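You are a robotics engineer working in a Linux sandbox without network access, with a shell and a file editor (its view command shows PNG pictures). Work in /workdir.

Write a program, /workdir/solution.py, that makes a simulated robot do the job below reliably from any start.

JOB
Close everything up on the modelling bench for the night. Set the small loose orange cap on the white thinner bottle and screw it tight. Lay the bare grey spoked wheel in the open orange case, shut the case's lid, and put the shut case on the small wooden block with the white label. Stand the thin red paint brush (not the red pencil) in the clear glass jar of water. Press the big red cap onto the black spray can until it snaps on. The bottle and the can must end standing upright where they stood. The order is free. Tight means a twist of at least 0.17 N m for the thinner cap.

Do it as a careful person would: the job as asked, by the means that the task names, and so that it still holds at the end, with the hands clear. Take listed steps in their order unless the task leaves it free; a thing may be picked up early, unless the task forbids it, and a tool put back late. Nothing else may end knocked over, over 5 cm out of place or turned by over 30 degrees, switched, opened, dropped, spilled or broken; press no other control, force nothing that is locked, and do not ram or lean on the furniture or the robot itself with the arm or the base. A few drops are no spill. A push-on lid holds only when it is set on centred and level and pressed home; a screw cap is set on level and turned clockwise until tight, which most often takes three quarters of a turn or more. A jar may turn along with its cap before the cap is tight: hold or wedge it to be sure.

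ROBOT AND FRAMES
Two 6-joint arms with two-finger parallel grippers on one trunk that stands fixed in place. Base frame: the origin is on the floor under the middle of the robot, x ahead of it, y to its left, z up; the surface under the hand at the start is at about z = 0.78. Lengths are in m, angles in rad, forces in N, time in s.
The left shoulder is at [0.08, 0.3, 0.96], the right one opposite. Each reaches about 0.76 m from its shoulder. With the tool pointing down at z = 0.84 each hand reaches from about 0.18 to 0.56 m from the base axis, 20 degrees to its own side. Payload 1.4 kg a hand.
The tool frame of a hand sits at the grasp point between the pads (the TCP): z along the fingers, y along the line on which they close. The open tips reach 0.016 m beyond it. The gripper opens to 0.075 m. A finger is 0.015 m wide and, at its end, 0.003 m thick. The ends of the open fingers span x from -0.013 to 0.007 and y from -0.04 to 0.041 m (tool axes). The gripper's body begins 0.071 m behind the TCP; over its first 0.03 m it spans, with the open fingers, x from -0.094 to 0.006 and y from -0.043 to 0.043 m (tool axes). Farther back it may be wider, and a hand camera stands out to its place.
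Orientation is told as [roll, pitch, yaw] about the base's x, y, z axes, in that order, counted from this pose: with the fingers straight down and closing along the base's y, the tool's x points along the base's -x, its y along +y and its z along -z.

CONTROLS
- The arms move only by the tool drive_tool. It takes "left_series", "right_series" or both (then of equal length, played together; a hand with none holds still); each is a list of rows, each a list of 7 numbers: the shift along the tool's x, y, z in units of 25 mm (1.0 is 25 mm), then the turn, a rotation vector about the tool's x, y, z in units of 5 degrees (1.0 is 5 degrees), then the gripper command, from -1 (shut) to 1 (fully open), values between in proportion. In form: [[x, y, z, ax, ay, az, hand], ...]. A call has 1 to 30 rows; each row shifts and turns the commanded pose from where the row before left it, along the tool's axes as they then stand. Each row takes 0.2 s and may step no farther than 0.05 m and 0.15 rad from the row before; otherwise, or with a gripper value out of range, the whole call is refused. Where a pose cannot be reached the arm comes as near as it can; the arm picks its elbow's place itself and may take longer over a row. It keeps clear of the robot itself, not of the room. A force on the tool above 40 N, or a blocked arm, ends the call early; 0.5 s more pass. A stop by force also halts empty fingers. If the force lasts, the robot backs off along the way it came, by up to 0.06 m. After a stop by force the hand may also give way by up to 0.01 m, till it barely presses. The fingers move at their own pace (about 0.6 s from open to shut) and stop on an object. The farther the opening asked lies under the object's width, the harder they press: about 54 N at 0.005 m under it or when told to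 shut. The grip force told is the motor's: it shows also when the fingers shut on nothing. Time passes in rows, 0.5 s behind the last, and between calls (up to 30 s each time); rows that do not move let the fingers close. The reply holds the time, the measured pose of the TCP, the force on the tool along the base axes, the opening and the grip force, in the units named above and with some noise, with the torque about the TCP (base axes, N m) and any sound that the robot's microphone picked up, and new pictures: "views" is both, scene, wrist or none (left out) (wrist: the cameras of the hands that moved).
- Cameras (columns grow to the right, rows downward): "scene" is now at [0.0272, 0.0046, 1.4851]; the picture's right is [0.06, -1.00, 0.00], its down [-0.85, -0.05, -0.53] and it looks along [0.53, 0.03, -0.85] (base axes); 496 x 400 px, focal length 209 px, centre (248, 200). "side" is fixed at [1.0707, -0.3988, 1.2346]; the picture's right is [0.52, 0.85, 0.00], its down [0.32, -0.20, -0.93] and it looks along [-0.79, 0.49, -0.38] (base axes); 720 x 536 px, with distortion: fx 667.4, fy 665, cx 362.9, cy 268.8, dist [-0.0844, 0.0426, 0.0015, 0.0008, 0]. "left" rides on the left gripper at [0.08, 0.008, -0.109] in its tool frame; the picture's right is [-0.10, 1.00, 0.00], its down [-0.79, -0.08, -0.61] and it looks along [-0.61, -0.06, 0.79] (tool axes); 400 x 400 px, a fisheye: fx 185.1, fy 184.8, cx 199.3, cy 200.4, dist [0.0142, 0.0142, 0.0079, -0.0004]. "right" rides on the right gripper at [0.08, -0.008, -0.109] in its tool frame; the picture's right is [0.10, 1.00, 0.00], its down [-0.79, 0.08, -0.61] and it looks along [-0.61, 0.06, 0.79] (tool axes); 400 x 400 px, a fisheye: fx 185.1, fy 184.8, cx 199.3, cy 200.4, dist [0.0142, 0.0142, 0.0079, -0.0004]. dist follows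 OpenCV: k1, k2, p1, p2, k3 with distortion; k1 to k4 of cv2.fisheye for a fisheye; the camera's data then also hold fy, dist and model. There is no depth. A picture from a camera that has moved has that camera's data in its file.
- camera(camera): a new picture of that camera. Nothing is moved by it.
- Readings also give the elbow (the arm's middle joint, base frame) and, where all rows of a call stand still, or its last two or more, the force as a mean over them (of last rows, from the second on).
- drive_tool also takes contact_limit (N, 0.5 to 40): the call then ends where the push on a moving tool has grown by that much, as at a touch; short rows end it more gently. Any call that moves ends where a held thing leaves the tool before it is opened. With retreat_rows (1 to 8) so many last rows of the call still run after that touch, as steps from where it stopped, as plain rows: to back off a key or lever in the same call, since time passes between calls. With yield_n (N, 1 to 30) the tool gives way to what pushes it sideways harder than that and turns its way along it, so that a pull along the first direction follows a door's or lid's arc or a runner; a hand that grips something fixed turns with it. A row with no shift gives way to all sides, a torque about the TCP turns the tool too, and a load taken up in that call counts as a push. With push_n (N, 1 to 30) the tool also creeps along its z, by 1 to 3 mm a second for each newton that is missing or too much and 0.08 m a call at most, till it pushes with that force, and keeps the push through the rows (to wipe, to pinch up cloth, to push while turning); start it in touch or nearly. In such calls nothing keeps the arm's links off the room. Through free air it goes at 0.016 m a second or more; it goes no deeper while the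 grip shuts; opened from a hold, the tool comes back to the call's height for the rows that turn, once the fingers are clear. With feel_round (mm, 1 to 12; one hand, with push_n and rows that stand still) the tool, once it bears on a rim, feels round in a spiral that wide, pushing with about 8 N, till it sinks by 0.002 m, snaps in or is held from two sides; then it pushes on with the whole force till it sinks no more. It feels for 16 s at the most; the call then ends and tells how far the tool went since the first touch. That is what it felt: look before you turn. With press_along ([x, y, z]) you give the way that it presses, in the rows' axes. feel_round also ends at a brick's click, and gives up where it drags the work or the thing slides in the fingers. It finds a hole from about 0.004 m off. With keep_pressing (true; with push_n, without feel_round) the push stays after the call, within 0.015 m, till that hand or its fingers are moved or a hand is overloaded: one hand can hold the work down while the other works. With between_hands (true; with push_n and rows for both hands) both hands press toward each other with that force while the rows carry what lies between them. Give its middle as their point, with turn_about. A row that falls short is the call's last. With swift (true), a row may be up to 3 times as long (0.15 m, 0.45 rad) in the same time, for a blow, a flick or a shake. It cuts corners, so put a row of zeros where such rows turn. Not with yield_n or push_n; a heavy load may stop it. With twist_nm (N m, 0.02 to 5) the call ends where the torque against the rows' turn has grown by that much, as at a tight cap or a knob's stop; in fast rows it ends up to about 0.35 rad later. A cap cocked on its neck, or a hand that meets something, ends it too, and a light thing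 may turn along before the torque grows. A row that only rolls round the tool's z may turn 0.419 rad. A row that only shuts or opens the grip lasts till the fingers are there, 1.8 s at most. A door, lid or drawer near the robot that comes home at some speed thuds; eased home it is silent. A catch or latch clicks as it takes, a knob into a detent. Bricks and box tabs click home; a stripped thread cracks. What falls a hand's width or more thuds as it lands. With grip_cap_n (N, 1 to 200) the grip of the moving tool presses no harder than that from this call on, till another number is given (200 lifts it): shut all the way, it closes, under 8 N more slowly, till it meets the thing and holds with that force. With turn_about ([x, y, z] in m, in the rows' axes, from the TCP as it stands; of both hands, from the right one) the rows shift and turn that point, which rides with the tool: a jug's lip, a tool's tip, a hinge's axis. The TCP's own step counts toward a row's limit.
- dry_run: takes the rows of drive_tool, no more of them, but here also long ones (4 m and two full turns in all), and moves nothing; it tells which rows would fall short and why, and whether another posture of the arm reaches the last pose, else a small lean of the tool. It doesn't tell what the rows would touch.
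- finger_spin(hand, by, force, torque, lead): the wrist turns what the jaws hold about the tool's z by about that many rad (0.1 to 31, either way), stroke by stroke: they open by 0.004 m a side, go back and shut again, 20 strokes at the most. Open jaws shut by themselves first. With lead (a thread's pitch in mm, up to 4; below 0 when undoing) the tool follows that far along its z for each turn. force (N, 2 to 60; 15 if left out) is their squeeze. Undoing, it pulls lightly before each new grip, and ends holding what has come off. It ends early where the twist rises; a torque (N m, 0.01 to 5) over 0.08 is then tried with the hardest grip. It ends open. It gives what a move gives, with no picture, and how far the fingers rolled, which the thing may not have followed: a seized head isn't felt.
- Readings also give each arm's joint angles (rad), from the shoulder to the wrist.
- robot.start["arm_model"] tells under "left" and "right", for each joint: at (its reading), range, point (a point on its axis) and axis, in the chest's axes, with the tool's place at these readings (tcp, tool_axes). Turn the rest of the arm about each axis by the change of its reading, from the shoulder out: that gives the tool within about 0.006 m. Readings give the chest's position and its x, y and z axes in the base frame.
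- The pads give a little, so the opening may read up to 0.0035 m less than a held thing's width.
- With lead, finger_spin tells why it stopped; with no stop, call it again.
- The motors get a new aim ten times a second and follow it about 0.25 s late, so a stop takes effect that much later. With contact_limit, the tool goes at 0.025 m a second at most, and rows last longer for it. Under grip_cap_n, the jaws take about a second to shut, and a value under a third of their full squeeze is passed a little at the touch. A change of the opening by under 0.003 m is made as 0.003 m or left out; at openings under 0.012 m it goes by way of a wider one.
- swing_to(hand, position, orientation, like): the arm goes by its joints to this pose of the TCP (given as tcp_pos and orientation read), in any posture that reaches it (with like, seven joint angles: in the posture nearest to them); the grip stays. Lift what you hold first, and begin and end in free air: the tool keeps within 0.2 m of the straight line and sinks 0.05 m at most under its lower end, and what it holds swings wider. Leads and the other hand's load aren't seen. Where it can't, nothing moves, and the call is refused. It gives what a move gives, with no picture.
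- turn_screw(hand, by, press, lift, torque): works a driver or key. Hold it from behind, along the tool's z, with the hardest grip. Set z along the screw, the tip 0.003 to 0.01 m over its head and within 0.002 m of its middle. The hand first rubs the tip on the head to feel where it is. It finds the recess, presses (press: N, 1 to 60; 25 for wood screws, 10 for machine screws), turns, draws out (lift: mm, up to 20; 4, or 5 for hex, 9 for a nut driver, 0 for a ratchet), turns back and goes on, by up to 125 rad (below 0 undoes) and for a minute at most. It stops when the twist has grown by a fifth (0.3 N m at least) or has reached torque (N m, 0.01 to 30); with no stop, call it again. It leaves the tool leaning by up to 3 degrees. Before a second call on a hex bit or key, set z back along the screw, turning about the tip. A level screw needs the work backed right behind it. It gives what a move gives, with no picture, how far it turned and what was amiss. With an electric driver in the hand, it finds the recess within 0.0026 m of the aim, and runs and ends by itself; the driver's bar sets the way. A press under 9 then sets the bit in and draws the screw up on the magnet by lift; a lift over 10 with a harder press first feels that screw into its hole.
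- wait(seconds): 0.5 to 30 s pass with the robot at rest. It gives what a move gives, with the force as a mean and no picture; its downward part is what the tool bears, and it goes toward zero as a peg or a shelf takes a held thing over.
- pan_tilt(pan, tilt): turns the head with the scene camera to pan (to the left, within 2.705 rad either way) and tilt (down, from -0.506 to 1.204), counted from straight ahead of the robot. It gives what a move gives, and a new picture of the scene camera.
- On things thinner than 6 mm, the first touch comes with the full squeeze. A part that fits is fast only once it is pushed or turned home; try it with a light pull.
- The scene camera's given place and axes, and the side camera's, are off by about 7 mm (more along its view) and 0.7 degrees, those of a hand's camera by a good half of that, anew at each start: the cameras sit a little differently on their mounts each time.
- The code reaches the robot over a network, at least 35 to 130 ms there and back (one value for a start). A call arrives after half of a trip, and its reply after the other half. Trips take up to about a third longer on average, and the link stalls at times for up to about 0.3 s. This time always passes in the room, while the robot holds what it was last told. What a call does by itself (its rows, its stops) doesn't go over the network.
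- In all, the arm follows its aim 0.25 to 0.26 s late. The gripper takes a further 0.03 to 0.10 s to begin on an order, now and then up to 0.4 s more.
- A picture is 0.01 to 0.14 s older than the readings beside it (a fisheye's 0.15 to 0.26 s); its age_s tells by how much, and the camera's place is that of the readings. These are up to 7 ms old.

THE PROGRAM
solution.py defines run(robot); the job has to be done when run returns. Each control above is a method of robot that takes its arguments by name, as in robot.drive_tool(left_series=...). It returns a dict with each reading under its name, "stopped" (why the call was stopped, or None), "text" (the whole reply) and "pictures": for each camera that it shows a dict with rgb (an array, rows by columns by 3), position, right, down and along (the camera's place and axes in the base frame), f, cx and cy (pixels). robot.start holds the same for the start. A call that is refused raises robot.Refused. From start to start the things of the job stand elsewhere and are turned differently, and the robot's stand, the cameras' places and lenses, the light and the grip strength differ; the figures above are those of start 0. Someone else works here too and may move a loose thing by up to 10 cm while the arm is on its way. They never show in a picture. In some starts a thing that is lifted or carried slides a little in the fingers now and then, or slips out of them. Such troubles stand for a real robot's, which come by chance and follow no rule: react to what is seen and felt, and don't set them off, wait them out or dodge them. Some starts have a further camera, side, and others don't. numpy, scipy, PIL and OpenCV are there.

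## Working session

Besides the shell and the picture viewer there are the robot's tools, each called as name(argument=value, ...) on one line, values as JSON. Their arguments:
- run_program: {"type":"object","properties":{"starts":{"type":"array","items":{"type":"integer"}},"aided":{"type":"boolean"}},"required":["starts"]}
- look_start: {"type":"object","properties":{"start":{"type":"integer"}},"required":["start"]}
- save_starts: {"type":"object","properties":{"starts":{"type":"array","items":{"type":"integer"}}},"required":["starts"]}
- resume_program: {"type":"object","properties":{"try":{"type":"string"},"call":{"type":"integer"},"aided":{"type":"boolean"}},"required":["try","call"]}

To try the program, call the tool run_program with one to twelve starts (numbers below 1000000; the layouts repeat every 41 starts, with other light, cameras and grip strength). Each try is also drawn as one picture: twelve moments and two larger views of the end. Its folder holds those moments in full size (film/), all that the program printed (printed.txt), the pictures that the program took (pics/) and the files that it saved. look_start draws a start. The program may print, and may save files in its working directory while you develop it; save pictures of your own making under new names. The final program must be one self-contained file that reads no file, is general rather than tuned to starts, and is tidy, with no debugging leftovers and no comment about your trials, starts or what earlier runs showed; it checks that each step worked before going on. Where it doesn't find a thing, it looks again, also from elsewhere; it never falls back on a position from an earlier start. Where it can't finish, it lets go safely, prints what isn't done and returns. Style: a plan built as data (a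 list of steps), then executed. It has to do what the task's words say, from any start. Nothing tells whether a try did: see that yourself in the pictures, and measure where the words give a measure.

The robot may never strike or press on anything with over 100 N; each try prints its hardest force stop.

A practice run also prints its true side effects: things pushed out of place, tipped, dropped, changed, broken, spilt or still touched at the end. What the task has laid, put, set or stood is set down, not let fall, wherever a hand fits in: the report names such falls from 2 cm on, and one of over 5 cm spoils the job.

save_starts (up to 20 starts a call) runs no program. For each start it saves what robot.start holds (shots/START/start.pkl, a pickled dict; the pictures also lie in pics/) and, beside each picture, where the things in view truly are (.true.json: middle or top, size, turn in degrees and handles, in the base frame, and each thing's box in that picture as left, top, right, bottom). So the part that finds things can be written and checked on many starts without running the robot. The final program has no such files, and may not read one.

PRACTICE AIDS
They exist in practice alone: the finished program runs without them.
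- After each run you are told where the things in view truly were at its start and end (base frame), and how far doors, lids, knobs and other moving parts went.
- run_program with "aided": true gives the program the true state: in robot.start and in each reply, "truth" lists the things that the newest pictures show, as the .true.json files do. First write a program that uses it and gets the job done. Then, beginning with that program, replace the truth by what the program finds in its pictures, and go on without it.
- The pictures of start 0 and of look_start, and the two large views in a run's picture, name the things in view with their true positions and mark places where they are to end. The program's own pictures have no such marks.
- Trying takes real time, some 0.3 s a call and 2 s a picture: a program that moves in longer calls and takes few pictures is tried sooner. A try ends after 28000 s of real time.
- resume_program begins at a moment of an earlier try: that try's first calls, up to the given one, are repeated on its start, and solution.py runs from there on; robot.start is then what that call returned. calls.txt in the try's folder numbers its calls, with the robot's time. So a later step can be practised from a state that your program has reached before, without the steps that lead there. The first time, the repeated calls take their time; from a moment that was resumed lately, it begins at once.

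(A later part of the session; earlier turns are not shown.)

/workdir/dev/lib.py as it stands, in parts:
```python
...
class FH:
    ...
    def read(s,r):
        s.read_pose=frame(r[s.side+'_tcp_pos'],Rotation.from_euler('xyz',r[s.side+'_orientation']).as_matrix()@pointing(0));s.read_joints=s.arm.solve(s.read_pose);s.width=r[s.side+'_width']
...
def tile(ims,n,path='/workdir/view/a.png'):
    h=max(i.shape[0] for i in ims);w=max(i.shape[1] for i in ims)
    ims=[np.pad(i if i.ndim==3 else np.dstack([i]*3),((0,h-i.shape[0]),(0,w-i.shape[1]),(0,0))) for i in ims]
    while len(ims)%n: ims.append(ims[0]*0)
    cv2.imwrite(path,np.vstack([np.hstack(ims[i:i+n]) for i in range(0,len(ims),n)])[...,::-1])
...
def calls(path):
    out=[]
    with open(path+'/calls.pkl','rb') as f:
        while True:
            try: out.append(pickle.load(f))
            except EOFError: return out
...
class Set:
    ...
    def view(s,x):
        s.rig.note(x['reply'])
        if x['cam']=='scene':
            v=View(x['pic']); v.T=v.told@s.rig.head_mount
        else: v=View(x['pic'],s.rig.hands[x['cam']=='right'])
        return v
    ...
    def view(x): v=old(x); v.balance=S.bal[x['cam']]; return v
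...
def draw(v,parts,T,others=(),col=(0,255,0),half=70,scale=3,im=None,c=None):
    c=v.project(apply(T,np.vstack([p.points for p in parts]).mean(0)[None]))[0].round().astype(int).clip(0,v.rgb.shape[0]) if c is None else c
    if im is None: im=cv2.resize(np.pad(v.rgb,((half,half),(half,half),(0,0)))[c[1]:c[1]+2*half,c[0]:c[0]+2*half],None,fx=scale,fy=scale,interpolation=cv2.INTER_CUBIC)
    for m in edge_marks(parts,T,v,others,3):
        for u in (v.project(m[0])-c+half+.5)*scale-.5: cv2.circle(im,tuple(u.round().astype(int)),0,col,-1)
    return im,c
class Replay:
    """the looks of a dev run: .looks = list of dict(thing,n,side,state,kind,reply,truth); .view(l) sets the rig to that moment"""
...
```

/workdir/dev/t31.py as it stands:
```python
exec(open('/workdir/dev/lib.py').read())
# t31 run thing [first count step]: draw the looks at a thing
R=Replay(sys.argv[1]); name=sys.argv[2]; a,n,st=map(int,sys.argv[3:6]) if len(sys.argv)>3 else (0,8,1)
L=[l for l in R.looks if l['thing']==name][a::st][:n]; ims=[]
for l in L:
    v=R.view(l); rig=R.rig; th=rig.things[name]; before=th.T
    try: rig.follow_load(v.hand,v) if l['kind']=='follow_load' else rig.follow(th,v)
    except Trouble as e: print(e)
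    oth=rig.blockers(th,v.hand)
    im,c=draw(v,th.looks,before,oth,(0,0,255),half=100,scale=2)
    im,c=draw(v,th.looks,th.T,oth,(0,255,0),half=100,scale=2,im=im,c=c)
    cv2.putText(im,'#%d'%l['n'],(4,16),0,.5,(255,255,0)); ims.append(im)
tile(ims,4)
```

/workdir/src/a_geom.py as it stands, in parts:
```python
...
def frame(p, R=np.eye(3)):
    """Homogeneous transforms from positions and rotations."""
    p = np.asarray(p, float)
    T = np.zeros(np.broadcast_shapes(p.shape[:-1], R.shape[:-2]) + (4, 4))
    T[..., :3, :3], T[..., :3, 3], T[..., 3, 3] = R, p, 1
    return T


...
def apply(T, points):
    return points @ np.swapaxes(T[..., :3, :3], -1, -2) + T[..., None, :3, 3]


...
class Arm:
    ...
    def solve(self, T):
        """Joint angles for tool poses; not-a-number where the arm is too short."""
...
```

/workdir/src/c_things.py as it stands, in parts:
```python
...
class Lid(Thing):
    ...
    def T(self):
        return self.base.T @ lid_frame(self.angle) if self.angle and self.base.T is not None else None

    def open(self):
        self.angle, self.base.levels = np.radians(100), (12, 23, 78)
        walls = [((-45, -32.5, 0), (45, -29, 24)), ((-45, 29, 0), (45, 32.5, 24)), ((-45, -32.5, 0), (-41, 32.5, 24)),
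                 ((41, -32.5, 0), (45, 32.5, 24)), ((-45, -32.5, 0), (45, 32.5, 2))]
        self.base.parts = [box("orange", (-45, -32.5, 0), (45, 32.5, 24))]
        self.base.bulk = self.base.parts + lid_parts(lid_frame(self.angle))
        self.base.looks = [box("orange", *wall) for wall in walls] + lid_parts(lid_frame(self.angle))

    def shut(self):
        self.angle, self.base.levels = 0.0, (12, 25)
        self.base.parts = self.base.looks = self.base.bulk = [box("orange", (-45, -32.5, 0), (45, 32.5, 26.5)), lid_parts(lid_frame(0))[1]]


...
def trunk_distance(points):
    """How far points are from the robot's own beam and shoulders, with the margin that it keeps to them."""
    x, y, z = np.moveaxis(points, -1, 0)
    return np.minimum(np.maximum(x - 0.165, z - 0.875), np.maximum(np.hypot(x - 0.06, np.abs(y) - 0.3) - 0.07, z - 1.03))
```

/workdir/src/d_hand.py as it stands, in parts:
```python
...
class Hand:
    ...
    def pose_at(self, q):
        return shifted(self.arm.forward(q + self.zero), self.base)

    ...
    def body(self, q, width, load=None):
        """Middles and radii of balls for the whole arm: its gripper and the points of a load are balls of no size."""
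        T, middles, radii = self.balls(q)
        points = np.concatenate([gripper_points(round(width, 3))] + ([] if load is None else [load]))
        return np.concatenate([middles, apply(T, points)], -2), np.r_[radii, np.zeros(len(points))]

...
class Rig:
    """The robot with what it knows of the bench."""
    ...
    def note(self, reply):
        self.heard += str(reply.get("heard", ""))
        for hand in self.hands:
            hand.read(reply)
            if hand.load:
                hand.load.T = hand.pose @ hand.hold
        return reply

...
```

```bash
cd /workdir; awk '/===== lay the wheel/{c++} c>=1' runs/030_start74/log.txt | cut -c1-200 | head -75
```

```text
===== lay the wheel in the case
plan wheel 3.25 right q [  5.   5. 152. -15.  -3.  -3.] [ 38.   4. 153. -15.   1.   3.]
plan wheel 3.25 right q [  5.   5. 152. -15.  -3.  -3.] [ 38.   4. 153. -15.   1.   3.]
  #85 t160  r n12 p[ 363 -267  855] F[4 0 0] w74.8 g0   
  #86 t161  r n2 p[ 363 -266  855] F[3 0 0] w74.8 g0   pic
      =  wheel e[ 1  2 -2] tilt0/0 sup 0.84/151 
  #87 t162  r n4 p[ 368 -265  823] F[ 3 -2  2] w74.8 g0   
  #88 t163  r n2 p[ 368 -265  824] F[ 0  0 -2] w74.8 g0   
  #89 t164  r n2 p[ 369 -265  826] F[ 0 -1 -3] w74.8 g0   
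  #90 t165  r n2 p[ 370 -265  826] F[ 0  0 -2] w74.8 g0   pic
      =  wheel e[ 3  2 -3] tilt0/0 sup 0.80/160 
  #91 t166  r n2 p[ 372 -265  826] F[-2  0  0] w74.8 g0   
  #92 t167  r n2 p[ 372 -265  826] F[-3 -1  1] w74.8 g0   pic
      =  wheel e[ 3  2 -3] tilt0/0 sup 0.80/164 
  #93 t169  r n5 p[ 370 -265  804] F[-5  0 11] w74.5 g0   
  #94 t170  r n2 p[ 369 -266  804] F[-5  0 13] w74.5 g0   
  #95 t171  r n3 p[ 370 -265  804] F[-4  0 12] w55.1 g53   
  #96 t173  r n4 p[ 370 -266  816] F[ 2  0 -5] w55.1 g53   
  #97 t174  r n2 p[ 370 -266  816] F[ 0  0 -3] w55.1 g53   pic
      = held wheel e[ 7  2 -4] tilt7/1 sup 0.89/107 0.90/109 
  #98 t175  r n4 p[ 368 -265  851] F[ 0  0 -4] w55.1 g54   
   route 8 level
  #99 t178  r n12 p[ 291 -121  851] F[-3 -3  0] w55.1 g53   
  #100 t179  r n2 p[ 291 -121  851] F[-2 -3  0] w55.1 g53   pic
      = held wheel e[ 5  8 -2] tilt1/6 sup 0.83/109 0.81/110 
      =  case e[-3  3 -1] yaw-0 tilt0/0 sup 0.71/915 
  #101 t180  r n2 p[ 294 -114  838] F[-1 -3  2] w55.1 g52   
  #102 t181  r n2 p[ 296 -114  841] F[ 0  1 -3] w55.1 g53   
  #103 t182  r n2 p[ 295 -113  840] F[-2 -2  1] w55.1 g53   
  #104 t183  r n2 p[ 295 -113  840] F[-1 -2  1] w55.1 g53   pic
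      = held wheel e[ 5  8 -3] tilt0/6 sup 0.79/108 0.80/108 
      =  case e[-3  3 -1] yaw-0 tilt0/0 sup 0.72/901 
  #105 t184  r n10 p[ 295 -113  839] F[ 0 -2  1] w55.1 g53  row 1 (row 1: the arm would meet the robot's body; short by 0.005 m and 0.0 rad) 
TROUBLE row 1 (row 1: the arm would meet the robot's body; short by 0.005 m and 0.0 rad)
  #106 t185  r n2 p[ 295 -113  839] F[ 0 -1  1] w55.1 g53   
  #107 t187  r n5 p[ 296 -113  888] F[ 1  0 -2] w55.1 g53   
   route 8 level
  #108 t190  r n12 p[ 364 -266  835] F[-1  0  3] w55.1 g53   
  #109 t193  r n9 p[ 366 -267  806] F[-2  1  8] w55.1 g53   
  #110 t195  r n3 p[ 367 -266  807] F[-1  0  2] w70.2 g0   
  #111 t196  r n4 p[ 367 -266  837] F[ 0  0 -3] w70.2 g0   
  #112 t199  r n13 p[ 250 -580 1020] F[-3  6 -4] w70.2 g0   
  #113 t202  l n10 p[ 364  298 1044] F[ 6 -1  3] w75.1 g0   
  #114 t203  l n2 p[ 364  298 1044] F[4 1 2] w75.1 g0   pic
  #115 t204  l n4 p[ 319  288 1055] F[3 0 5] w75.1 g0   
  #116 t205  l n2 p[ 319  288 1055] F[2 0 3] w75.1 g0   pic
  #117 t207  l n5 p[ 468  302 1057] F[-9  3 -5] w75.1 g0   
  #118 t208  l n2 p[ 468  302 1057] F[-5  2 -3] w75.1 g0   pic
  #119 t210  l n6 p[ 451  258 1074] F[ 5 -1  3] w75.1 g0   
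  #120 t211  l n2 p[ 451  258 1074] F[ 4 -1  2] w75.1 g0   pic
  #121 t213  l n7 p[ 421  253 1062] F[-4 -2 -3] w75.1 g0   
  #122 t214  l n2 p[ 421  253 1062] F[-3 -1 -3] w75.1 g0   pic
  #123 t216  l n9 p[ 379  154 1045] F[-4  2 -3] w75.1 g0   
  #124 t217  l n2 p[ 379  154 1045] F[-3  2 -3] w75.1 g0   pic
  #125 t222  l n24 p[ 249  580 1020] F[0 0 2] w75.1 g0   
  #126 t225  r n9 p[ 354 -325 1044] F[ 2 -1  1] w70.2 g0   
  #127 t226  r n2 p[ 354 -325 1044] F[ 2 -1  1] w70.2 g0   pic
  #128 t228  r n5 p[ 272 -284 1062] F[ 2 -2  4] w70.2 g0   
  #129 t229  r n2 p[ 271 -283 1061] F[ 1 -1  3] w70.2 g0   pic
  #130 t230  r n6 p[ 452 -305 1055] F[-6 -3 -4] w70.2 g0   
  #131 t232  r n2 p[ 452 -305 1055] F[-4 -2 -3] w70.2 g0   pic
  #132 t234  r n9 p[ 500 -231 1080] F[3 1 2] w70.2 g0   
  #133 t235  r n2 p[ 500 -231 1080] F[3 1 2] w70.2 g0   pic
  #134 t236  r n4 p[ 402 -196 1071] F[ 6 -1  4] w70.2 g0   
  #135 t237  r n2 p[ 402 -196 1071] F[3 0 2] w70.2 g0   pic
  #136 t240  r n11 p[ 313 -173 1048] F[3 2 4] w70.2 g0   
  #137 t241  r n2 p[ 313 -172 1048] F[2 1 2] w70.2 g0   pic
  #138 t247  r n26 p[ 250 -580 1020] F[ 2 -1  2] w70.2 g0   
  #139 t248 pan_tilt    pic
   open lid 0.62/1116
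   open lid 0.62/1116
STOCK 13 views 30s|red cap e[-2 0 -2] (1.05)|case e[-3 0 0] yaw-0 (1.03)|can e[-1 1 -1] (1.18)|orange cap e[-2 1 -2] ON(1.08)|wheel e[-4 1 0] (1.01)|bottle e[-2 1 0] (1.28)|block e[-1 -1 -3] yaw-180 (
===== lay the wheel in the case
plan wheel 4.56 right q [  6.   6. 147.  -7.  -3.  -3.] [ 39.   6. 147.  -6.   4.   9.]
plan wheel 4.56 right q [  6.   6. 147.  -7.  -3.  -3.] [ 39.   6. 147.  -6.   4.   9.]
```

```bash
cd /workdir; awk '/===== put the case/{c++} c>=1' runs/030_start80/log.txt | cut -c1-230 | head -70 | grep -v "n2 p.*g0 *$"
```

```text
===== put the case on the block
plan case 1.32 right q [ 29.  41.  97.  34. -44. -76.] [39. 57. 66. 25. 29. 31.]
  #75 t176  r n17 p[ 455 -349 1032] F[1 0 2] w75.1 g0   
  #76 t180  r n16 p[391 -20 845] F[-2 -1  3] w75.1 g0   
  #77 t181  r n2 p[391 -20 845] F[0 0 2] w75.1 g0   pic
      =  case e[-2  3 -1] yaw1 tilt0/0 sup 0.81/323 
  #78 t182  r n3 p[389 -15 826] F[2 0 1] w75.1 g0   
  #81 t185  r n2 p[388 -15 827] F[ 0  0 -1] w75.1 g0   pic
      =  case e[-1  3  0] yaw1 tilt0/0 sup 0.77/324 
  #82 t186  r n4 p[389 -14 796] F[ 0 -1  2] w75.1 g0   
  #83 t188  r n2 p[389 -14 796] F[0 0 2] w75.1 g0   pic
      =  case e[-1  2 -1] yaw-0 tilt0/0 sup 0.66/229 
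  #84 t189  r n3 p[389 -14 796] F[-1  0  1] w64.3 g56   
  #85 t190  r n4 p[388 -16 805] F[ 0  0 -3] w64.3 g56   
  #86 t191  r n2 p[389 -16 806] F[ 0  0 -3] w64.3 g56   pic
      = held case e[ 1  3 -4] yaw-1 tilt5/1 sup 0.65/200 0.83/200 
  #87 t192  r n3 p[388 -15 833] F[ 0 -1 -4] w64.3 g56   
   route 8 level
  #88 t197  r n20 p[539  17 830] F[-2 -2  1] w64.5 g56   
   miss [ 0.1  0.1  0.2  0.1 -1.2 -0.1]
  #89 t198  r n2 p[539  17 830] F[-5 -4  1] w64.5 g57   pic
      = held case e[ 0  1 13] yaw-4 tilt1/18 sup 0.86/171 0.86/171 
      =  block e[-106   52   -4] yaw-178 tilt0/0 sup 0.12/347 0.45/132 
TROUBLE the block is not where it was
  #90 t199  r n2 p[539  17 830] F[-4 -4  1] w64.5 g56   
  #91 t201  r n5 p[538  16 874] F[ 0 -1 -4] w64.5 g56   
   route 8 level
  #92 t206  r n24 p[391 -16 829] F[-9 -1  0] w64.5 g56   
   miss [ 0.  -0.4  0.7 -1.3  1.3  1. ]
  #93 t209  r n9 p[390  -7 817] F[-1 -1  6] w64.5 g56   
  #94 t210  r n3 p[390 -14 802] F[-1  0  3] w74.5 g0   
  #95 t212  r n4 p[389 -14 830] F[ 0  0 -2] w74.5 g0   
  #96 t216  r n19 p[ 479 -327 1070] F[ 3 -1  0] w74.5 g0   
  #97 t221  r n19 p[ 249 -580 1019] F[-1  2  0] w74.5 g0   
  #98 t223  l n11 p[ 337  344 1044] F[4 1 3] w0.0 g43   
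  #99 t224  l n2 p[ 337  344 1044] F[3 0 2] w0.0 g44   pic
  #100 t226  l n6 p[ 275  295 1058] F[4 2 4] w0.0 g43   
  #101 t227  l n2 p[ 275  295 1057] F[2 0 2] w0.0 g43   pic
  #102 t229  l n6 p[ 455  346 1054] F[-7  0 -5] w0.0 g43   
  #103 t230  l n2 p[ 456  346 1055] F[-6  1 -4] w0.0 g43   pic
  #104 t232  l n10 p[ 468  268 1074] F[5 1 3] w0.0 g43   
  #105 t233  l n2 p[ 469  268 1074] F[4 0 3] w0.0 g42   pic
  #106 t235  l n7 p[ 462  203 1064] F[-9  1 -5] w0.0 g43   
  #107 t236  l n2 p[ 462  203 1064] F[-5  1 -3] w0.0 g43   pic
  #108 t238  l n6 p[ 313  146 1047] F[ 5 -2  4] w0.0 g43   
  #109 t239  l n2 p[ 313  147 1047] F[ 3 -2  2] w0.0 g43   pic
  #110 t244  l n21 p[ 250  581 1020] F[ 0 -1 -2] w0.0 g43   
  #111 t246  r n9 p[ 339 -319 1040] F[2 0 1] w74.5 g0   
  #112 t247  r n2 p[ 339 -319 1040] F[2 0 2] w74.5 g0   pic
  #113 t249  r n4 p[ 270 -330 1045] F[0 1 3] w74.5 g0   
  #114 t250  r n2 p[ 270 -330 1045] F[2 1 2] w74.5 g0   pic
  #115 t252  r n9 p[ 457 -264 1050] F[-7 -4 -4] w74.5 g0   
  #116 t253  r n2 p[ 457 -263 1050] F[-5 -2 -3] w74.5 g0   pic
  #117 t256  r n10 p[ 507 -144 1060] F[7 2 4] w74.5 g0   
  #118 t257  r n2 p[ 507 -144 1060] F[5 1 2] w74.5 g0   pic
  #119 t258  r n5 p[ 435 -207 1056] F[ 0  1 -2] w74.5 g0   
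  #120 t259  r n2 p[ 434 -207 1056] F[2 1 1] w74.5 g0   pic
  #121 t262  r n8 p[ 308 -195 1039] F[-1  0 -2] w74.5 g0   
  #122 t262  r n2 p[ 307 -195 1039] F[2 1 1] w74.5 g0   pic
  #123 t268  r n23 p[ 250 -579 1020] F[0 2 0] w74.5 g0   
  #124 t269 pan_tilt    pic
   open lid 0.28/1082
   open lid 0.28/1086
STOCK 13 views 32s|red cap e[ 1 0 -2] (1.05)|case e[-1 0 -1] yaw-0 (1.22)|can e[ 1 1 -1] (1.27)|orange cap e[ 0 2 -3] ON(1.05)|wheel NONEON(1.04)|bottle e[-1 2 -1] (1.47)|block e[-1 -1 -3] yaw-1 (1.57)|brush e[ 0 0 -1] yaw-1 (1.11
===== put the case on the block
plan case 3.75 right q [ 30.  42.  95.  34. -44. -76.] [25. 69. 44. 26.  8.  6.]
  #125 t303  r n18 p[ 452 -325 1020] F[-7  1 -3] w74.5 g0   
  #126 t307  r n17 p[386 -12 846] F[4 1 2] w74.5 g0   
```

```bash
cd /workdir; for f in runs/02[4-9]_*/log.txt runs/030_*/log.txt; do echo -n "$(echo $f | sed 's/runs\///; s/_start/:/; s/\/log.txt//') "; grep "held case" $f | sed 's/.*e\[ *\(-\?[0-9]*\) *\(-\?[0-9]*\) *\(-\?[0-9]*\)\].*tilt\([0-9]*\)\/\([0-9A-Za-z]*\).*/z\3,t\4\/\5/' | tr '\n' ' '; echo -n "| "; done | fold -w 220; echo; python3 dev/t31.py 030_start80 case 0 40 1 >/dev/null; python3 - <<'E'
exec(open('/workdir/dev/lib.py').read())
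R=Replay('030_start80'); ims=[]
for l in R.looks:
    if l['thing']=='case' and l['kind']=='follow_load':
        v=R.view(l); th=R.rig.things['case']
        im,c=draw(v,th.looks,th.T,(),(0,255,0),half=130,scale=2); ims.append(im)
tile(ims[:4],2)
E
```

```text
024:41 z1,t1/1 z2,t3/3 | 024:47 z1,t1/1 | 024:53 z0,t0/1 z0,t1/1 | 024:56 z1,t1/0 z-1,t1/2 | 024:59 z0,t1/0 z-2,t1/1 | 024:63 z2,t3/4 z1,t1/1 | 024:70 z3,t1/0 z1,t1/1 | 024:77 z1,t0/0 z1,t4/3 | 025:42 z4,t0/1 z0,t1/1 | 0
25:43 z1,t1/1 z-1,t1/1 | 025:44 z4,t5/0 z3,t1/6 | 025:45 z0,t1/1 z0,t0/1 | 025:46 | 025:47 z1,t1/1 z0,t0/1 z3,t2/1 z4,t3/8 | 025:48 z4,t1/0 z2,t4/4 z2,t1/1 | 025:49 z0,t1/1 z1,t0/1 | 025:50 z3,t1/1 z1,t1/1 | 025:51 z2,t2
/1 z-1,t0/1 | 025:52 z1,t0/1 z0,t0/1 | 025:64 z1,t1/1 z-2,t1/0 z0,t1/1 z1,t0/0 | 026:43 z2,t1/0 z-2,t1/179 z-4,t0/180 | 026:44 z1,t0/1 z1,t3/3 | 026:45 z0,t1/1 z-1,t1/1 | 026:46 z0,t1/0 z-2,t0/2 | 026:48 z3,t1/0 z1,t3/3 
z2,t0/1 | 026:49 z0,t1/1 z1,t1/1 | 026:50 z4,t1/0 z2,t0/0 | 026:51 z3,t2/1 z-1,t1/1 | 026:54 | 026:55 z1,t1/1 z0,t1/0 | 026:57 z1,t3/6 z1,t2/7 | 026:58 z1,t1/0 z-1,t0/180 z-1,t0/179 | 029:54 z2,t1/1 z1,t1/1 | 029:58 z3,t
0/1 z0,t1/1 | 029:60 z1,t2/1 z2,t0/1 z0,t1/0 | 029:61 z-1,t0/0 z0,t1/0 | 029:62 z2,t1/1 z0,t1/0 | 029:65 z0,t1/0 z0,t0/1 | 029:66 z2,t1/0 z1,t1/1 | 029:67 z0,t0/1 z1,t1/2 | 029:68 z1,t1/0 z-1,t2/2 | 029:69 z-1,t1/1 z-1,t
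0/1 | 029:71 z1,t0/0 z1,t1/0 | 029:72 z2,t1/1 z1,t1/1 z2,t1/1 z0,t0/1 | 030:72 z-4,t8/1 z-6,t1/7 | 030:73 z2,t1/0 z0,t0/1 | 030:74 | 030:75 z0,t1/1 z-1,t1/1 | 030:76 z0,t1/0 z0,t0/1 | 030:78 z0,t1/0 z-1,t0/1 | 030:79 z0,
t1/1 z0,t0/1 | 030:80 z-4,t5/1 z13,t1/18 z-4,t4/1 z-1,t1/1 z0,t1/1 | 030:82 z2,t1/0 z2,t2/2 | 030:84 z2,t0/1 z0,t1/1 | 030:85 z2,t3/0 z0,t3/4 | 030:88 z0,t0/0 z3,t1/0 z1,t0/0 z0,t1/1 | 
```

View /workdir/view/a.png

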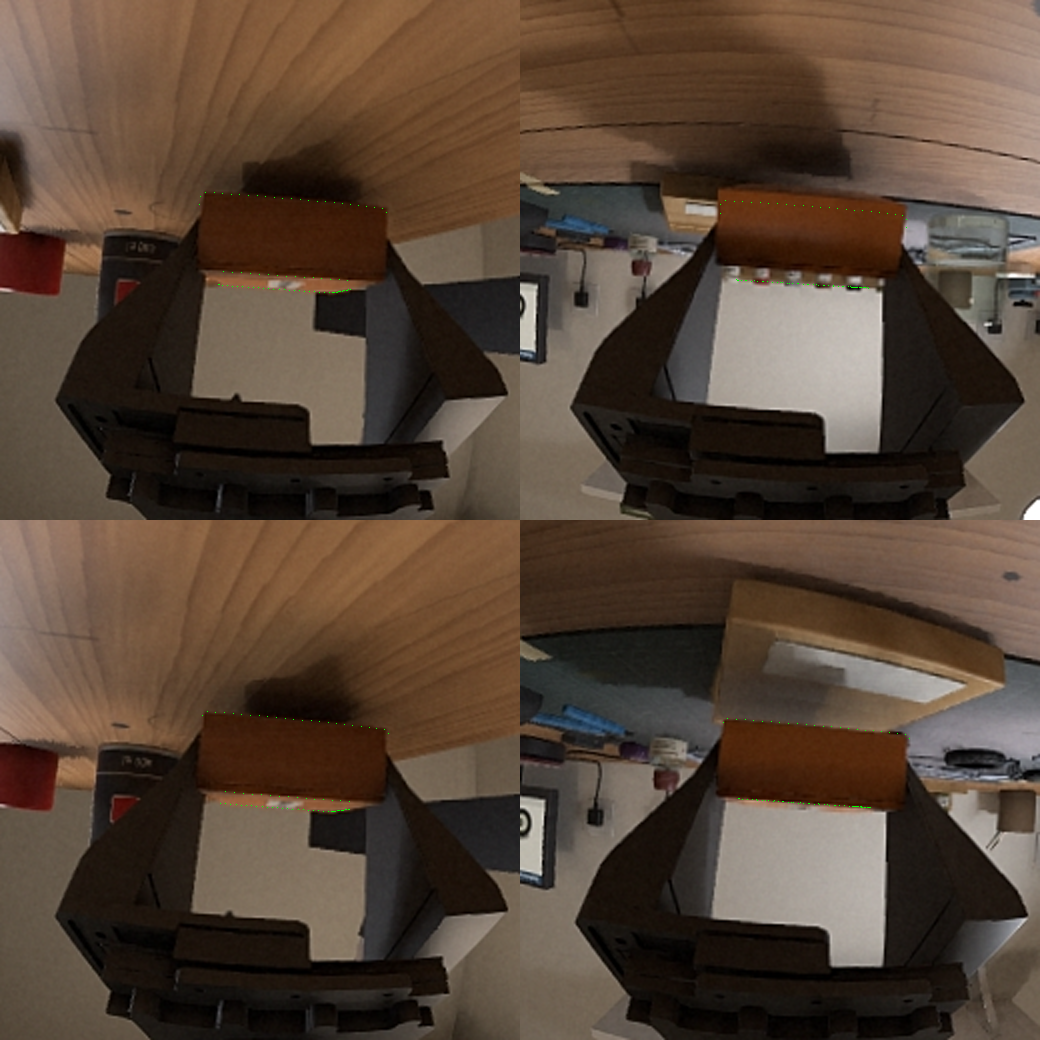

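```bash
cd /workdir; cat > dev/t63.py <<'E'
exec(open('/workdir/dev/lib.py').read())
run,N,side=sys.argv[1],int(sys.argv[2]),sys.argv[3]
C=calls('/workdir/runs/'+run); c=pickle.load(open(f'/workdir/runs/{run}/cal.pkl','rb'))
class R: start=C[0][2]
rig=Rig(R)
for h in rig.hands: h.zero,h.base,h.mount,h.balance=c[h.side]
h=rig.hands[side=='right']; n=-1; rig.things['lid'].shut()
for name,k,r,tag in C:
    if name=='follow': st=r; continue
    n+=1
    if n==N:
        nm,hold,first=st['hands'][side=='right']; A=h.read_pose; th=rig.things[nm]
        print('block',st['things']['block'][0][:3,3])
        for row in k[side+'_series']:
            A=A@frame(np.array(row[:3])*.025,Rotation.from_rotvec(np.array(row[3:6])*np.radians(5)).as_matrix())
            q=h.arm.solve(A); T=h.pose_at(q)@first
            print(np.degrees(q).round(),(T[:3,3]*1e3).round(),'yaw %.0f tilt %.1f low %.0f'%(np.degrees(np.arctan2(T[1,0],T[0,0])),np.degrees(np.arccos(T[2,2])),1e3*apply(T,th.points)[:,2].min()))
        print({a:b for a,b in r.items() if a.startswith(side) or a=='heard'})
        break
    if 'left_force' in r: rig.note(r)
E
python3 dev/t63.py 030_start80 88 right; ls runs/030_start80/film; sed -n 84,92p runs/030_start80/calls.txt | cut -c1-200
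```

```text
block [0.57 0.02 0.78]
[ 30.  37.  96.  34. -43. -69.] [383.  25. 810.] yaw 101 tilt 0.8 low 809
[ 30.  36.  98.  28. -42. -62.] [395.  30. 811.] yaw 96 tilt 1.0 low 810
[ 30.  36.  99.  22. -40. -55.] [407.  35. 812.] yaw 91 tilt 1.5 low 811
[ 30.  36. 101.  16. -38. -49.] [420.  39. 813.] yaw 86 tilt 2.1 low 811
[ 31.  35. 102.  12. -34. -43.] [430.  39. 811.] yaw 80 tilt 1.5 low 810
[ 31.  35. 103.   8. -31. -37.] [441.  39. 811.] yaw 75 tilt 1.5 low 809
[ 32.  35. 104.   4. -27. -32.] [451.  40. 811.] yaw 69 tilt 1.9 low 810
[ 32.  35. 105.   0. -23. -26.] [462.  40. 814.] yaw 63 tilt 2.8 low 811
[ 33.  36. 104.  -1. -19. -21.] [473.  40. 807.] yaw 58 tilt 2.0 low 805
[ 34.  37. 103.  -2. -14. -17.] [483.  39. 807.] yaw 52 tilt 2.0 low 805
[ 34.  37. 103.  -3. -10. -12.] [493.  39. 807.] yaw 46 tilt 2.3 low 805
[ 35.  38. 102.  -5.  -5.  -8.] [503.  38. 809.] yaw 41 tilt 3.0 low 806
[ 36.  39. 100.  -3.  -1.  -3.] [511.  35. 806.] yaw 35 tilt 2.2 low 805
[36. 41. 97. -2.  4.  1.] [520.  33. 806.] yaw 30 tilt 2.2 low 804
[37. 42. 95. -0.  9.  5.] [529.  32. 807.] yaw 24 tilt 2.5 low 804
[38. 43. 93.  1. 13.  9.] [537.  30. 808.] yaw 18 tilt 3.2 low 805
[38. 46. 88.  5. 18. 14.] [546.  28. 807.] yaw 13 tilt 2.7 low 804
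[39. 48. 83.  9. 22. 19.] [554.  26. 806.] yaw 7 tilt 2.6 low 804
[39. 50. 78. 13. 26. 24.] [562.  24. 807.] yaw 1 tilt 3.0 low 804
[40. 53. 73. 17. 30. 28.] [568.  21. 808.] yaw -4 tilt 3.7 low 805
{'right_tcp_pos': [0.5388, 0.0173, 0.8298], 'right_orientation': [-0.084, -0.806, 0.064], 'right_force': [-2.5, -2.0, 1.3], 'right_torque': [0.1, 0.06, 0.04], 'right_width': 0.0645, 'right_finger_force': 55.5, 'right_joint angles': [0.696, 0.897, 0.0, 1.279, 0.309, 2.087, 0.489], 'right_elbow': [0.2331, -0.155, 1.125], "right joints allow a turn about the tool's z of": [1.571, -2.618]}
00_0s.png
01_26s.png
02_76s.png
03_101s.png
04_129s.png
05_167s.png
06_197s.png
07_246s.png
08_324s.png
09_400s.png
10_494s.png
11_598s.png
84 188.9 s drive_tool
85 190.3 s drive_tool
86 191.2 s drive_tool
87 192.5 s drive_tool
88 197.1 s drive_tool
89 198.1 s drive_tool
90 199.4 s drive_tool
91 201.0 s drive_tool
92 206.5 s drive_tool
```

```bash
cd /workdir; ls dev | tr '\n' ' '; ls runs/028_start43; tail -45 runs/028_start43/solution.py 2>/dev/null; grep -n -B3 -A3 "left the tool\|STOP" runs/026_start43/log.txt runs/026_start58/log.txt runs/029_start60/log.txt | grep -v "^--" | cut -c1-170
```

```text
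ba.py ba1.py build.sh exp10.py exp11.py exp12.py exp13.py exp2.py exp3.py exp4.py exp5.py exp6.py exp7.py exp8.py exp9.py fit1.py gt.py harness.py kin.py lib.py mkprobe.py show.sh sub.py sum.py t1.py t10.py t11.py t12.py t13.py t14.py t15.py t16.py t17.py t18.py t19.py t2.py t20.py t21.py t22.py t23.py t24.py t25.py t26.py t27.py t28.py t29.py t3.py t30.py t31.py t32.py t33.py t34.py t35.py t36.py t37.py t38.py t39.py t4.py t40.py t41.py t42.py t43.py t44.py t45.py t46.py t47.py t48.py t49.py t5.py t50.py t51.py t52.py t53.py t54.py t55.py t56.py t57.py t58.py t59.py t6.py t60.py t61.py t62.py t63.py t7.py t8.py t9.py x calls.txt
film
film.png
pics
printed.txt
solution.py
def run(robot):
    for axis,k in ((4,-1),(4,1),(3,1),(3,-1)):
        for sign in (1,-1):
            row=[0]*6+[-1]; row[axis]=k*sign
            r=robot.drive_tool(left_series=[row]*4+[[0]*6+[-1]]*3, views="wrist")
            print(r["t"],r["left_tcp_pos"],r["left_width"],r["stopped"],r.get("heard"),[(t["centre"],t.get("tilt")) for t in r.get("truth",[]) if "orange parts" in t["name"]])
            if r["stopped"]: return
runs/026_start43/log.txt-152-  #107 t208  l n2 p[361 -47 816] F[ 0  0 -3] w64.7 g60   pic
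runs/026_start43/log.txt-153-      = held case e[-2 -7  2] yaw1 tilt1/0 sup 0.75/382 0.77/386 
runs/026_start43/log.txt-154-  #108 t209  l n3 p[360 -45 848] F[ 0  0 -4] w64.7 g60   
runs/026_start43/log.txt:155:  #109 t211  l n15 p[440 -35 974] F[0 0 0] w0.0 g35 STOP row 7 (left): the held thing left the tool;   
runs/026_start43/log.txt:156:TROUBLE stopped in row 7 (left hand): the held thing left the tool; the commanded pose is now the measured one
runs/026_start43/log.txt-157-  #110 t212  l n2 p[440 -35 974] F[0 0 0] w0.0 g36   
runs/026_start43/log.txt-158-  #111 t213  l n2 p[440 -35 974] F[0 0 0] w0.0 g35   
runs/026_start43/log.txt-159-  #112 t215  l n3 p[440 -35 974] F[0 0 0] w15.0 g0   
runs/026_start43/log.txt-284-  #215 t437  r n3 p[ 369 -107  922] F[3 1 1] w35.6 g0   
runs/026_start43/log.txt-285-  #216 t439  r n7 p[ 369 -105  925] F[ 3 -2  1] w35.6 g0   
runs/026_start43/log.txt-286-  #217 t441  r n3 p[ 369 -106  925] F[-2 -2  0] w24.6 g60   
runs/026_start43/log.txt:287:  #218 t442  r n11 p[ 367 -109  923] F[-5 -1 -2] w24.6 g60 STOP row 3 (right): the torque grew by the amount asked;   
runs/026_start43/log.txt-288-  #219 t443  r n3 p[ 367 -109  923] F[4 1 0] w24.6 g60   
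runs/026_start43/log.txt-289-  #220 t444  r n1 p[ 367 -109  923] F[3 0 0] w24.6 g60   
runs/026_start43/log.txt-290-  #221 t445  r n1 p[ 367 -109  923] F[3 0 0] w24.6 g60   
runs/026_start58/log.txt-164-  #114 t215  r n2 p[310 -56 815] F[ 0  0 -3] w64.2 g53   pic
runs/026_start58/log.txt-165-      = held case e[0 5 1] yaw-2 tilt1/0 sup 0.67/373 0.67/373 
runs/026_start58/log.txt-166-  #115 t216  r n3 p[308 -58 847] F[ 0  0 -5] w64.2 g53   
runs/026_start58/log.txt:167:  #116 t218  r n14 p[410 -24 928] F[1 1 1] w0.0 g38 STOP row 5 (right): the held thing left the tool;   
runs/026_start58/log.txt:168:TROUBLE stopped in row 5 (right hand): the held thing left the tool; the commanded pose is now the measured one
runs/026_start58/log.txt-169-  #117 t219  r n2 p[409 -24 928] F[1 1 0] w0.0 g39   
runs/026_start58/log.txt-170-  #118 t220  r n2 p[409 -24 928] F[0 0 0] w0.0 g38   
runs/026_start58/log.txt-171-  #119 t221  r n3 p[409 -24 928] F[-1  0  0] w15.1 g0   
runs/026_start58/log.txt-284-  #211 t428  r n7 p[ 429 -156  911] F[-10  -2  -2] w35.9 g0   
runs/026_start58/log.txt-285-  #212 t429  r n2 p[ 431 -157  910] F[-4  0  1] w35.9 g0   
runs/026_start58/log.txt-286-  #213 t431  r n3 p[ 429 -159  909] F[-5 -1  0] w24.7 g53   
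runs/026_start58/log.txt:287:  #214 t432  r n12 p[ 428 -162  910] F[-6 -1 -1] w24.7 g53 STOP row 3 (right): the torque grew by the amount asked;   
runs/026_start58/log.txt-288-  #215 t433  r n3 p[ 429 -161  910] F[ 0 -1  0] w24.7 g53   
runs/026_start58/log.txt-289-  #216 t434  r n1 p[ 429 -161  910] F[-1 -1  0] w24.7 g53   
runs/026_start58/log.txt-290-  #217 t435  r n1 p[ 429 -161  910] F[-1 -1  0] w24.7 g53   
runs/029_start60/log.txt-233-  #164 t349  l n4 p[351 -93 819] F[ 1 -2 -3] w64.4 g51   
runs/029_start60/log.txt-234-  #165 t350  l n2 p[351 -93 819] F[ 0 -1 -3] w64.4 g51   pic
runs/029_start60/log.txt-235-      = held case e[-2 -3  1] yaw-0 tilt2/1 sup 0.72/404 0.72/404 
runs/029_start60/log.txt:236:  #166 t352  l n3 p[352 -95 851] F[-1  0 -2] w0.0 g36 STOP row 3 (left): the held thing left the tool;   
runs/029_start60/log.txt:237:TROUBLE stopped in row 3 (left hand): the held thing left the tool; the commanded pose is now the measured one
runs/029_start60/log.txt-238-  #167 t353  l n2 p[352 -95 850] F[0 0 0] w0.0 g36   
runs/029_start60/log.txt-239-  #168 t354  l n2 p[352 -95 850] F[0 0 0] w0.0 g36   
runs/029_start60/log.txt-240-  #169 t355  l n3 p[352 -95 850] F[ 0  1 -1] w15.2 g0   
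runs/029_start60/log.txt-372-  #278 t578  r n3 p[ 421 -170  915] F[4 0 0] w33.6 g0   
runs/029_start60/log.txt-373-  #279 t580  r n7 p[ 420 -169  916] F[-9 -2 -2] w33.6 g0   
runs/029_start60/log.txt-374-  #280 t581  r n3 p[ 420 -170  916] F[-7 -2  0] w24.8 g51   
runs/029_start60/log.txt:375:  #281 t583  r n12 p[ 418 -173  915] F[-4  0 -1] w24.8 g51 STOP row 4 (right): the torque grew by the amount asked;   
runs/029_start60/log.txt-376-  #282 t584  r n3 p[ 418 -172  914] F[7 0 1] w24.8 g51   
runs/029_start60/log.txt-377-  #283 t585  r n1 p[ 418 -172  914] F[6 0 0] w24.8 g51   
runs/029_start60/log.txt-378-  #284 t586  r n1 p[ 418 -172  914] F[6 0 1] w24.8 g51   
```

```bash
cd /workdir; cat > dev/t64.py <<'E'
exec(open('/workdir/dev/lib.py').read())
ev=[];ok=[]
for run in sorted(glob.glob('/workdir/runs/02[1-9]_*')+glob.glob('/workdir/runs/03*_*')):
    if not os.path.exists(run+'/calls.pkl'): continue
    C=calls(run)
    class R: start=C[0][2]
    rig=Rig(R); n=-1; best=None
    for name,k,r,tag in C:
        if name=='follow': continue
        n+=1
        if n==0 or 'left_force' not in r: continue
        rig.note(r); short=''.join(str(r[x]) for x in r if 'out of reach' in x)
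        for h in rig.hands:
            if h.side+'_series' not in k: continue
            m,rad=h.body(h.read_joints,h.width); d=(trunk_distance(m)-rad); d[:9]=1; i=d.argmin()
            rec=(os.path.basename(run),n,h.side[0],i,(d[i]*1e3).round(),(m[i]*1e3).round(),np.degrees(h.read_joints).round())
            if "robot's body" in short: ev.append(rec+(short[-38:],))
            elif best is None or rec[4]<best[4]: best=rec
    ok.append(best)
print('guard'); [print(*e) for e in ev]
print('ok'); [print(*e) for e in sorted(ok,key=lambda e:e[4])[:14]]
E
python3 dev/t64.py
```

```text
guard
021_start12 71 r 15 -7.0 [179.  41. 876.] [ 58.  29. 107.  35.  29.  73.] 's body; short by 0.004 m and 0.0 rad)
021_start12 72 r 15 -7.0 [179.  41. 876.] [ 58.  29. 107.  35.  29.  73.]  body; short by 0.016 m and 0.035 rad)
021_start12 73 r 15 -7.0 [179.  41. 875.] [ 58.  29. 107.  35.  29.  73.]  body; short by 0.015 m and 0.035 rad)
021_start12 74 r 15 -7.0 [179.  41. 875.] [ 58.  29. 107.  35.  29.  73.]  body; short by 0.015 m and 0.035 rad)
021_start12 75 r 15 -7.0 [179.  41. 875.] [ 58.  29. 107.  35.  29.  73.]  body; short by 0.015 m and 0.035 rad)
021_start12 77 r 15 -7.0 [179.  41. 875.] [ 58.  29. 107.  35.  29.  73.]  body; short by 0.011 m and 0.052 rad)
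021_start12 78 r 15 -7.0 [179.  41. 875.] [ 58.  29. 107.  35.  29.  73.]  body; short by 0.011 m and 0.052 rad)
021_start12 79 r 15 -7.0 [179.  41. 875.] [ 58.  29. 107.  35.  29.  73.]  body; short by 0.011 m and 0.052 rad)
021_start12 80 r 15 -7.0 [179.  41. 875.] [ 58.  29. 107.  35.  29.  73.]  body; short by 0.011 m and 0.052 rad)
021_start12 82 r 15 -7.0 [179.  41. 875.] [ 58.  29. 107.  35.  29.  73.] s body; short by 0.01 m and 0.052 rad)
021_start12 83 r 15 -7.0 [179.  41. 875.] [ 58.  29. 107.  35.  29.  73.] s body; short by 0.01 m and 0.052 rad)
021_start12 84 r 15 -7.0 [179.  41. 875.] [ 58.  29. 107.  35.  29.  73.]  body; short by 0.009 m and 0.052 rad)
021_start12 85 r 15 -6.0 [180.  41. 875.] [ 58.  29. 107.  35.  29.  73.]  body; short by 0.009 m and 0.052 rad)
021_start12 87 r 15 -6.0 [180.  41. 875.] [ 58.  29. 107.  35.  29.  73.] s body; short by 0.01 m and 0.052 rad)
021_start12 88 r 15 -6.0 [180.  41. 875.] [ 58.  29. 107.  35.  29.  73.]  body; short by 0.009 m and 0.052 rad)
021_start12 89 r 15 -6.0 [180.  41. 875.] [ 58.  29. 107.  35.  29.  73.] s body; short by 0.01 m and 0.052 rad)
021_start12 90 r 15 -6.0 [180.  41. 875.] [ 58.  29. 107.  35.  29.  73.] s body; short by 0.01 m and 0.052 rad)
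021_start15 78 l 15 -24.0 [ 104.  250. 1006.] [-42. -37. 139.  49.  -1.  -4.] s body; short by 0.017 m and 0.07 rad)
021_start15 80 l 15 -24.0 [ 104.  249. 1005.] [-42. -37. 139.  48.  -1.  -4.] s body; short by 0.01 m and 0.035 rad)
021_start15 81 l 15 -24.0 [ 104.  249. 1005.] [-42. -37. 139.  48.  -1.  -4.]  body; short by 0.017 m and 0.035 rad)
021_start22 127 l 75 -9.0 [154. 180. 866.] [-57.  -8. 151.  32. -12. 110.] 's body; short by 0.004 m and 0.0 rad)
021_start22 128 l 75 -9.0 [154. 180. 866.] [-57.  -8. 151.  32. -12. 110.]  body; short by 0.015 m and 0.017 rad)
021_start22 129 l 75 -9.0 [154. 180. 866.] [-57.  -8. 151.  32. -12. 110.] 's body; short by 0.012 m and 0.0 rad)
021_start22 130 l 75 -9.0 [154. 180. 866.] [-57.  -8. 151.  31. -12. 110.] 's body; short by 0.011 m and 0.0 rad)
021_start22 131 l 75 -9.0 [154. 180. 866.] [-57.  -8. 151.  31. -12. 110.] 's body; short by 0.011 m and 0.0 rad)
021_start22 133 l 75 -9.0 [154. 180. 866.] [-57.  -8. 151.  32. -12. 110.] 's body; short by 0.011 m and 0.0 rad)
021_start22 134 l 75 -9.0 [154. 180. 866.] [-57.  -8. 151.  32. -12. 110.] 's body; short by 0.012 m and 0.0 rad)
021_start22 135 l 75 -9.0 [154. 180. 866.] [-57.  -8. 151.  32. -12. 110.] 's body; short by 0.011 m and 0.0 rad)
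021_start22 136 l 75 -9.0 [154. 180. 866.] [-57.  -8. 151.  32. -12. 110.] t's body; short by 0.01 m and 0.0 rad)
021_start22 138 l 75 -9.0 [154. 180. 866.] [-57.  -8. 151.  32. -12. 110.] 's body; short by 0.012 m and 0.0 rad)
021_start22 139 l 75 -9.0 [154. 180. 866.] [-57.  -8. 151.  32. -12. 110.] 's body; short by 0.011 m and 0.0 rad)
021_start22 140 l 75 -9.0 [154. 180. 866.] [-57.  -8. 151.  32. -12. 110.] 's body; short by 0.011 m and 0.0 rad)
021_start22 141 l 75 -9.0 [154. 180. 866.] [-57.  -8. 151.  32. -12. 110.] 's body; short by 0.012 m and 0.0 rad)
021_start22 143 l 75 -9.0 [154. 180. 866.] [-57.  -8. 151.  32. -12. 110.] 's body; short by 0.011 m and 0.0 rad)
021_start22 144 l 75 -9.0 [154. 180. 866.] [-57.  -8. 151.  32. -12. 110.] t's body; short by 0.01 m and 0.0 rad)
021_start22 145 l 75 -9.0 [154. 180. 866.] [-57.  -8. 151.  32. -12. 110.] 's body; short by 0.011 m and 0.0 rad)
021_start22 146 l 75 -9.0 [154. 180. 866.] [-57.  -8. 151.  32. -12. 110.] 's body; short by 0.011 m and 0.0 rad)
021_start22 147 l 75 -9.0 [154. 181. 866.] [-57.  -8. 151.  32. -12. 110.] 's body; short by 0.007 m and 0.0 rad)
021_start22 160 l 75 -8.0 [153. 181. 867.] [-57.  -8. 151.  32. -12. 109.] 's body; short by 0.007 m and 0.0 rad)
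021_start22 161 l 75 -8.0 [153. 181. 867.] [-57.  -8. 151.  32. -12. 109.]  body; short by 0.015 m and 0.017 rad)
021_start22 162 l 75 -8.0 [153. 181. 867.] [-57.  -8. 151.  32. -12. 109.] 's body; short by 0.011 m and 0.0 rad)
021_start22 163 l 75 -8.0 [153. 181. 867.] [-57.  -8. 151.  32. -12. 109.] 's body; short by 0.012 m and 0.0 rad)
021_start22 164 l 75 -8.0 [153. 181. 867.] [-57.  -8. 151.  32. -12. 109.] 's body; short by 0.011 m and 0.0 rad)
021_start22 166 l 75 -9.0 [153. 181. 866.] [-57.  -8. 151.  32. -12. 109.] 's body; short by 0.011 m and 0.0 rad)
021_start22 167 l 75 -8.0 [153. 181. 867.] [-57.  -8. 151.  32. -12. 109.] 's body; short by 0.012 m and 0.0 rad)
021_start22 168 l 75 -8.0 [153. 181. 867.] [-57.  -8. 151.  32. -12. 109.] 's body; short by 0.011 m and 0.0 rad)
021_start22 169 l 75 -9.0 [153. 181. 866.] [-57.  -8. 151.  32. -12. 109.] 's body; short by 0.012 m and 0.0 rad)
021_start22 171 l 75 -9.0 [153. 181. 866.] [-57.  -8. 151.  32. -12. 109.] 's body; short by 0.011 m and 0.0 rad)
021_start22 172 l 75 -9.0 [153. 181. 866.] [-57.  -8. 151.  32. -12. 109.] 's body; short by 0.011 m and 0.0 rad)
021_start22 173 l 75 -9.0 [153. 181. 866.] [-57.  -8. 151.  32. -12. 109.] 's body; short by 0.011 m and 0.0 rad)
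021_start22 174 l 75 -9.0 [153. 181. 866.] [-57.  -8. 151.  32. -12. 109.] 's body; short by 0.011 m and 0.0 rad)
021_start22 176 l 75 -9.0 [153. 181. 866.] [-57.  -8. 151.  32. -12. 109.] 's body; short by 0.011 m and 0.0 rad)
021_start22 177 l 75 -9.0 [153. 181. 866.] [-57.  -8. 151.  32. -12. 109.] 's body; short by 0.011 m and 0.0 rad)
021_start22 178 l 75 -9.0 [153. 181. 866.] [-57.  -8. 151.  32. -12. 109.] 's body; short by 0.011 m and 0.0 rad)
021_start22 179 l 75 -9.0 [153. 181. 866.] [-57.  -8. 151.  32. -12. 109.] 's body; short by 0.011 m and 0.0 rad)
021_start22 180 l 75 -9.0 [153. 181. 866.] [-57.  -8. 151.  32. -12. 109.] 's body; short by 0.006 m and 0.0 rad)
029_start60 80 l 15 -1.0 [185. -84. 851.] [-66.  36.  98.  26. -43. -61.]  body; short by 0.008 m and 0.017 rad)
030_start74 105 r 15 -5.0 [ 181. -192.  860.] [ 40.  -7. 157. -15.   4.   4.] 's body; short by 0.005 m and 0.0 rad)
ok
021_start15 79 l 15 -24.0 [ 104.  249. 1005.] [-42. -37. 139.  48.  -1.  -4.]
021_start29 57 r 15 -24.0 [139. -65. 872.] [ 58.  20. 125.  17.  13.  34.]
021_start36 93 r 15 -10.0 [ 176. -130.  878.] [ 47.  12. 135.   9.   7.  18.]
021_start22 132 l 75 -9.0 [154. 180. 866.] [-57.  -8. 151.  32. -12. 110.]
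030_start74 100 r 15 -9.0 [ 177. -201.  873.] [ 38. -12. 157. -10.   1.   3.]
021_start12 67 r 15 -8.0 [175.  35. 888.] [ 58.  28. 105.  41.  28.  73.]
029_start60 78 l 15 -1.0 [185. -84. 854.] [-66.  36.  97.  27. -43. -61.]
025_start52 112 l 15 3.0 [ 189. -109.  829.] [-65.  42.  93.  27. -41. -68.]
024_start56 86 l 67 7.0 [172. 121. 879.] [-37.  10. 137.  32.  19.  83.]
026_start54 457 l 30 8.0 [173. 380. 878.] [ 22.   4. 153.  26.  12. -95.]
024_start53 113 l 15 11.0 [197.  16. 900.] [-53.  23. 111.  25. -22. -42.]
025_start50 74 r 15 11.0 [194. 100. 907.] [56. 43. 84. 47.  6. 73.]
026_start44 95 r 15 12.0 [198. -56. 869.] [ 47.  19. 125.  18.  25.  49.]
026_start50 71 r 15 12.0 [193. 101. 908.] [56. 44. 84. 48.  6. 73.]
```

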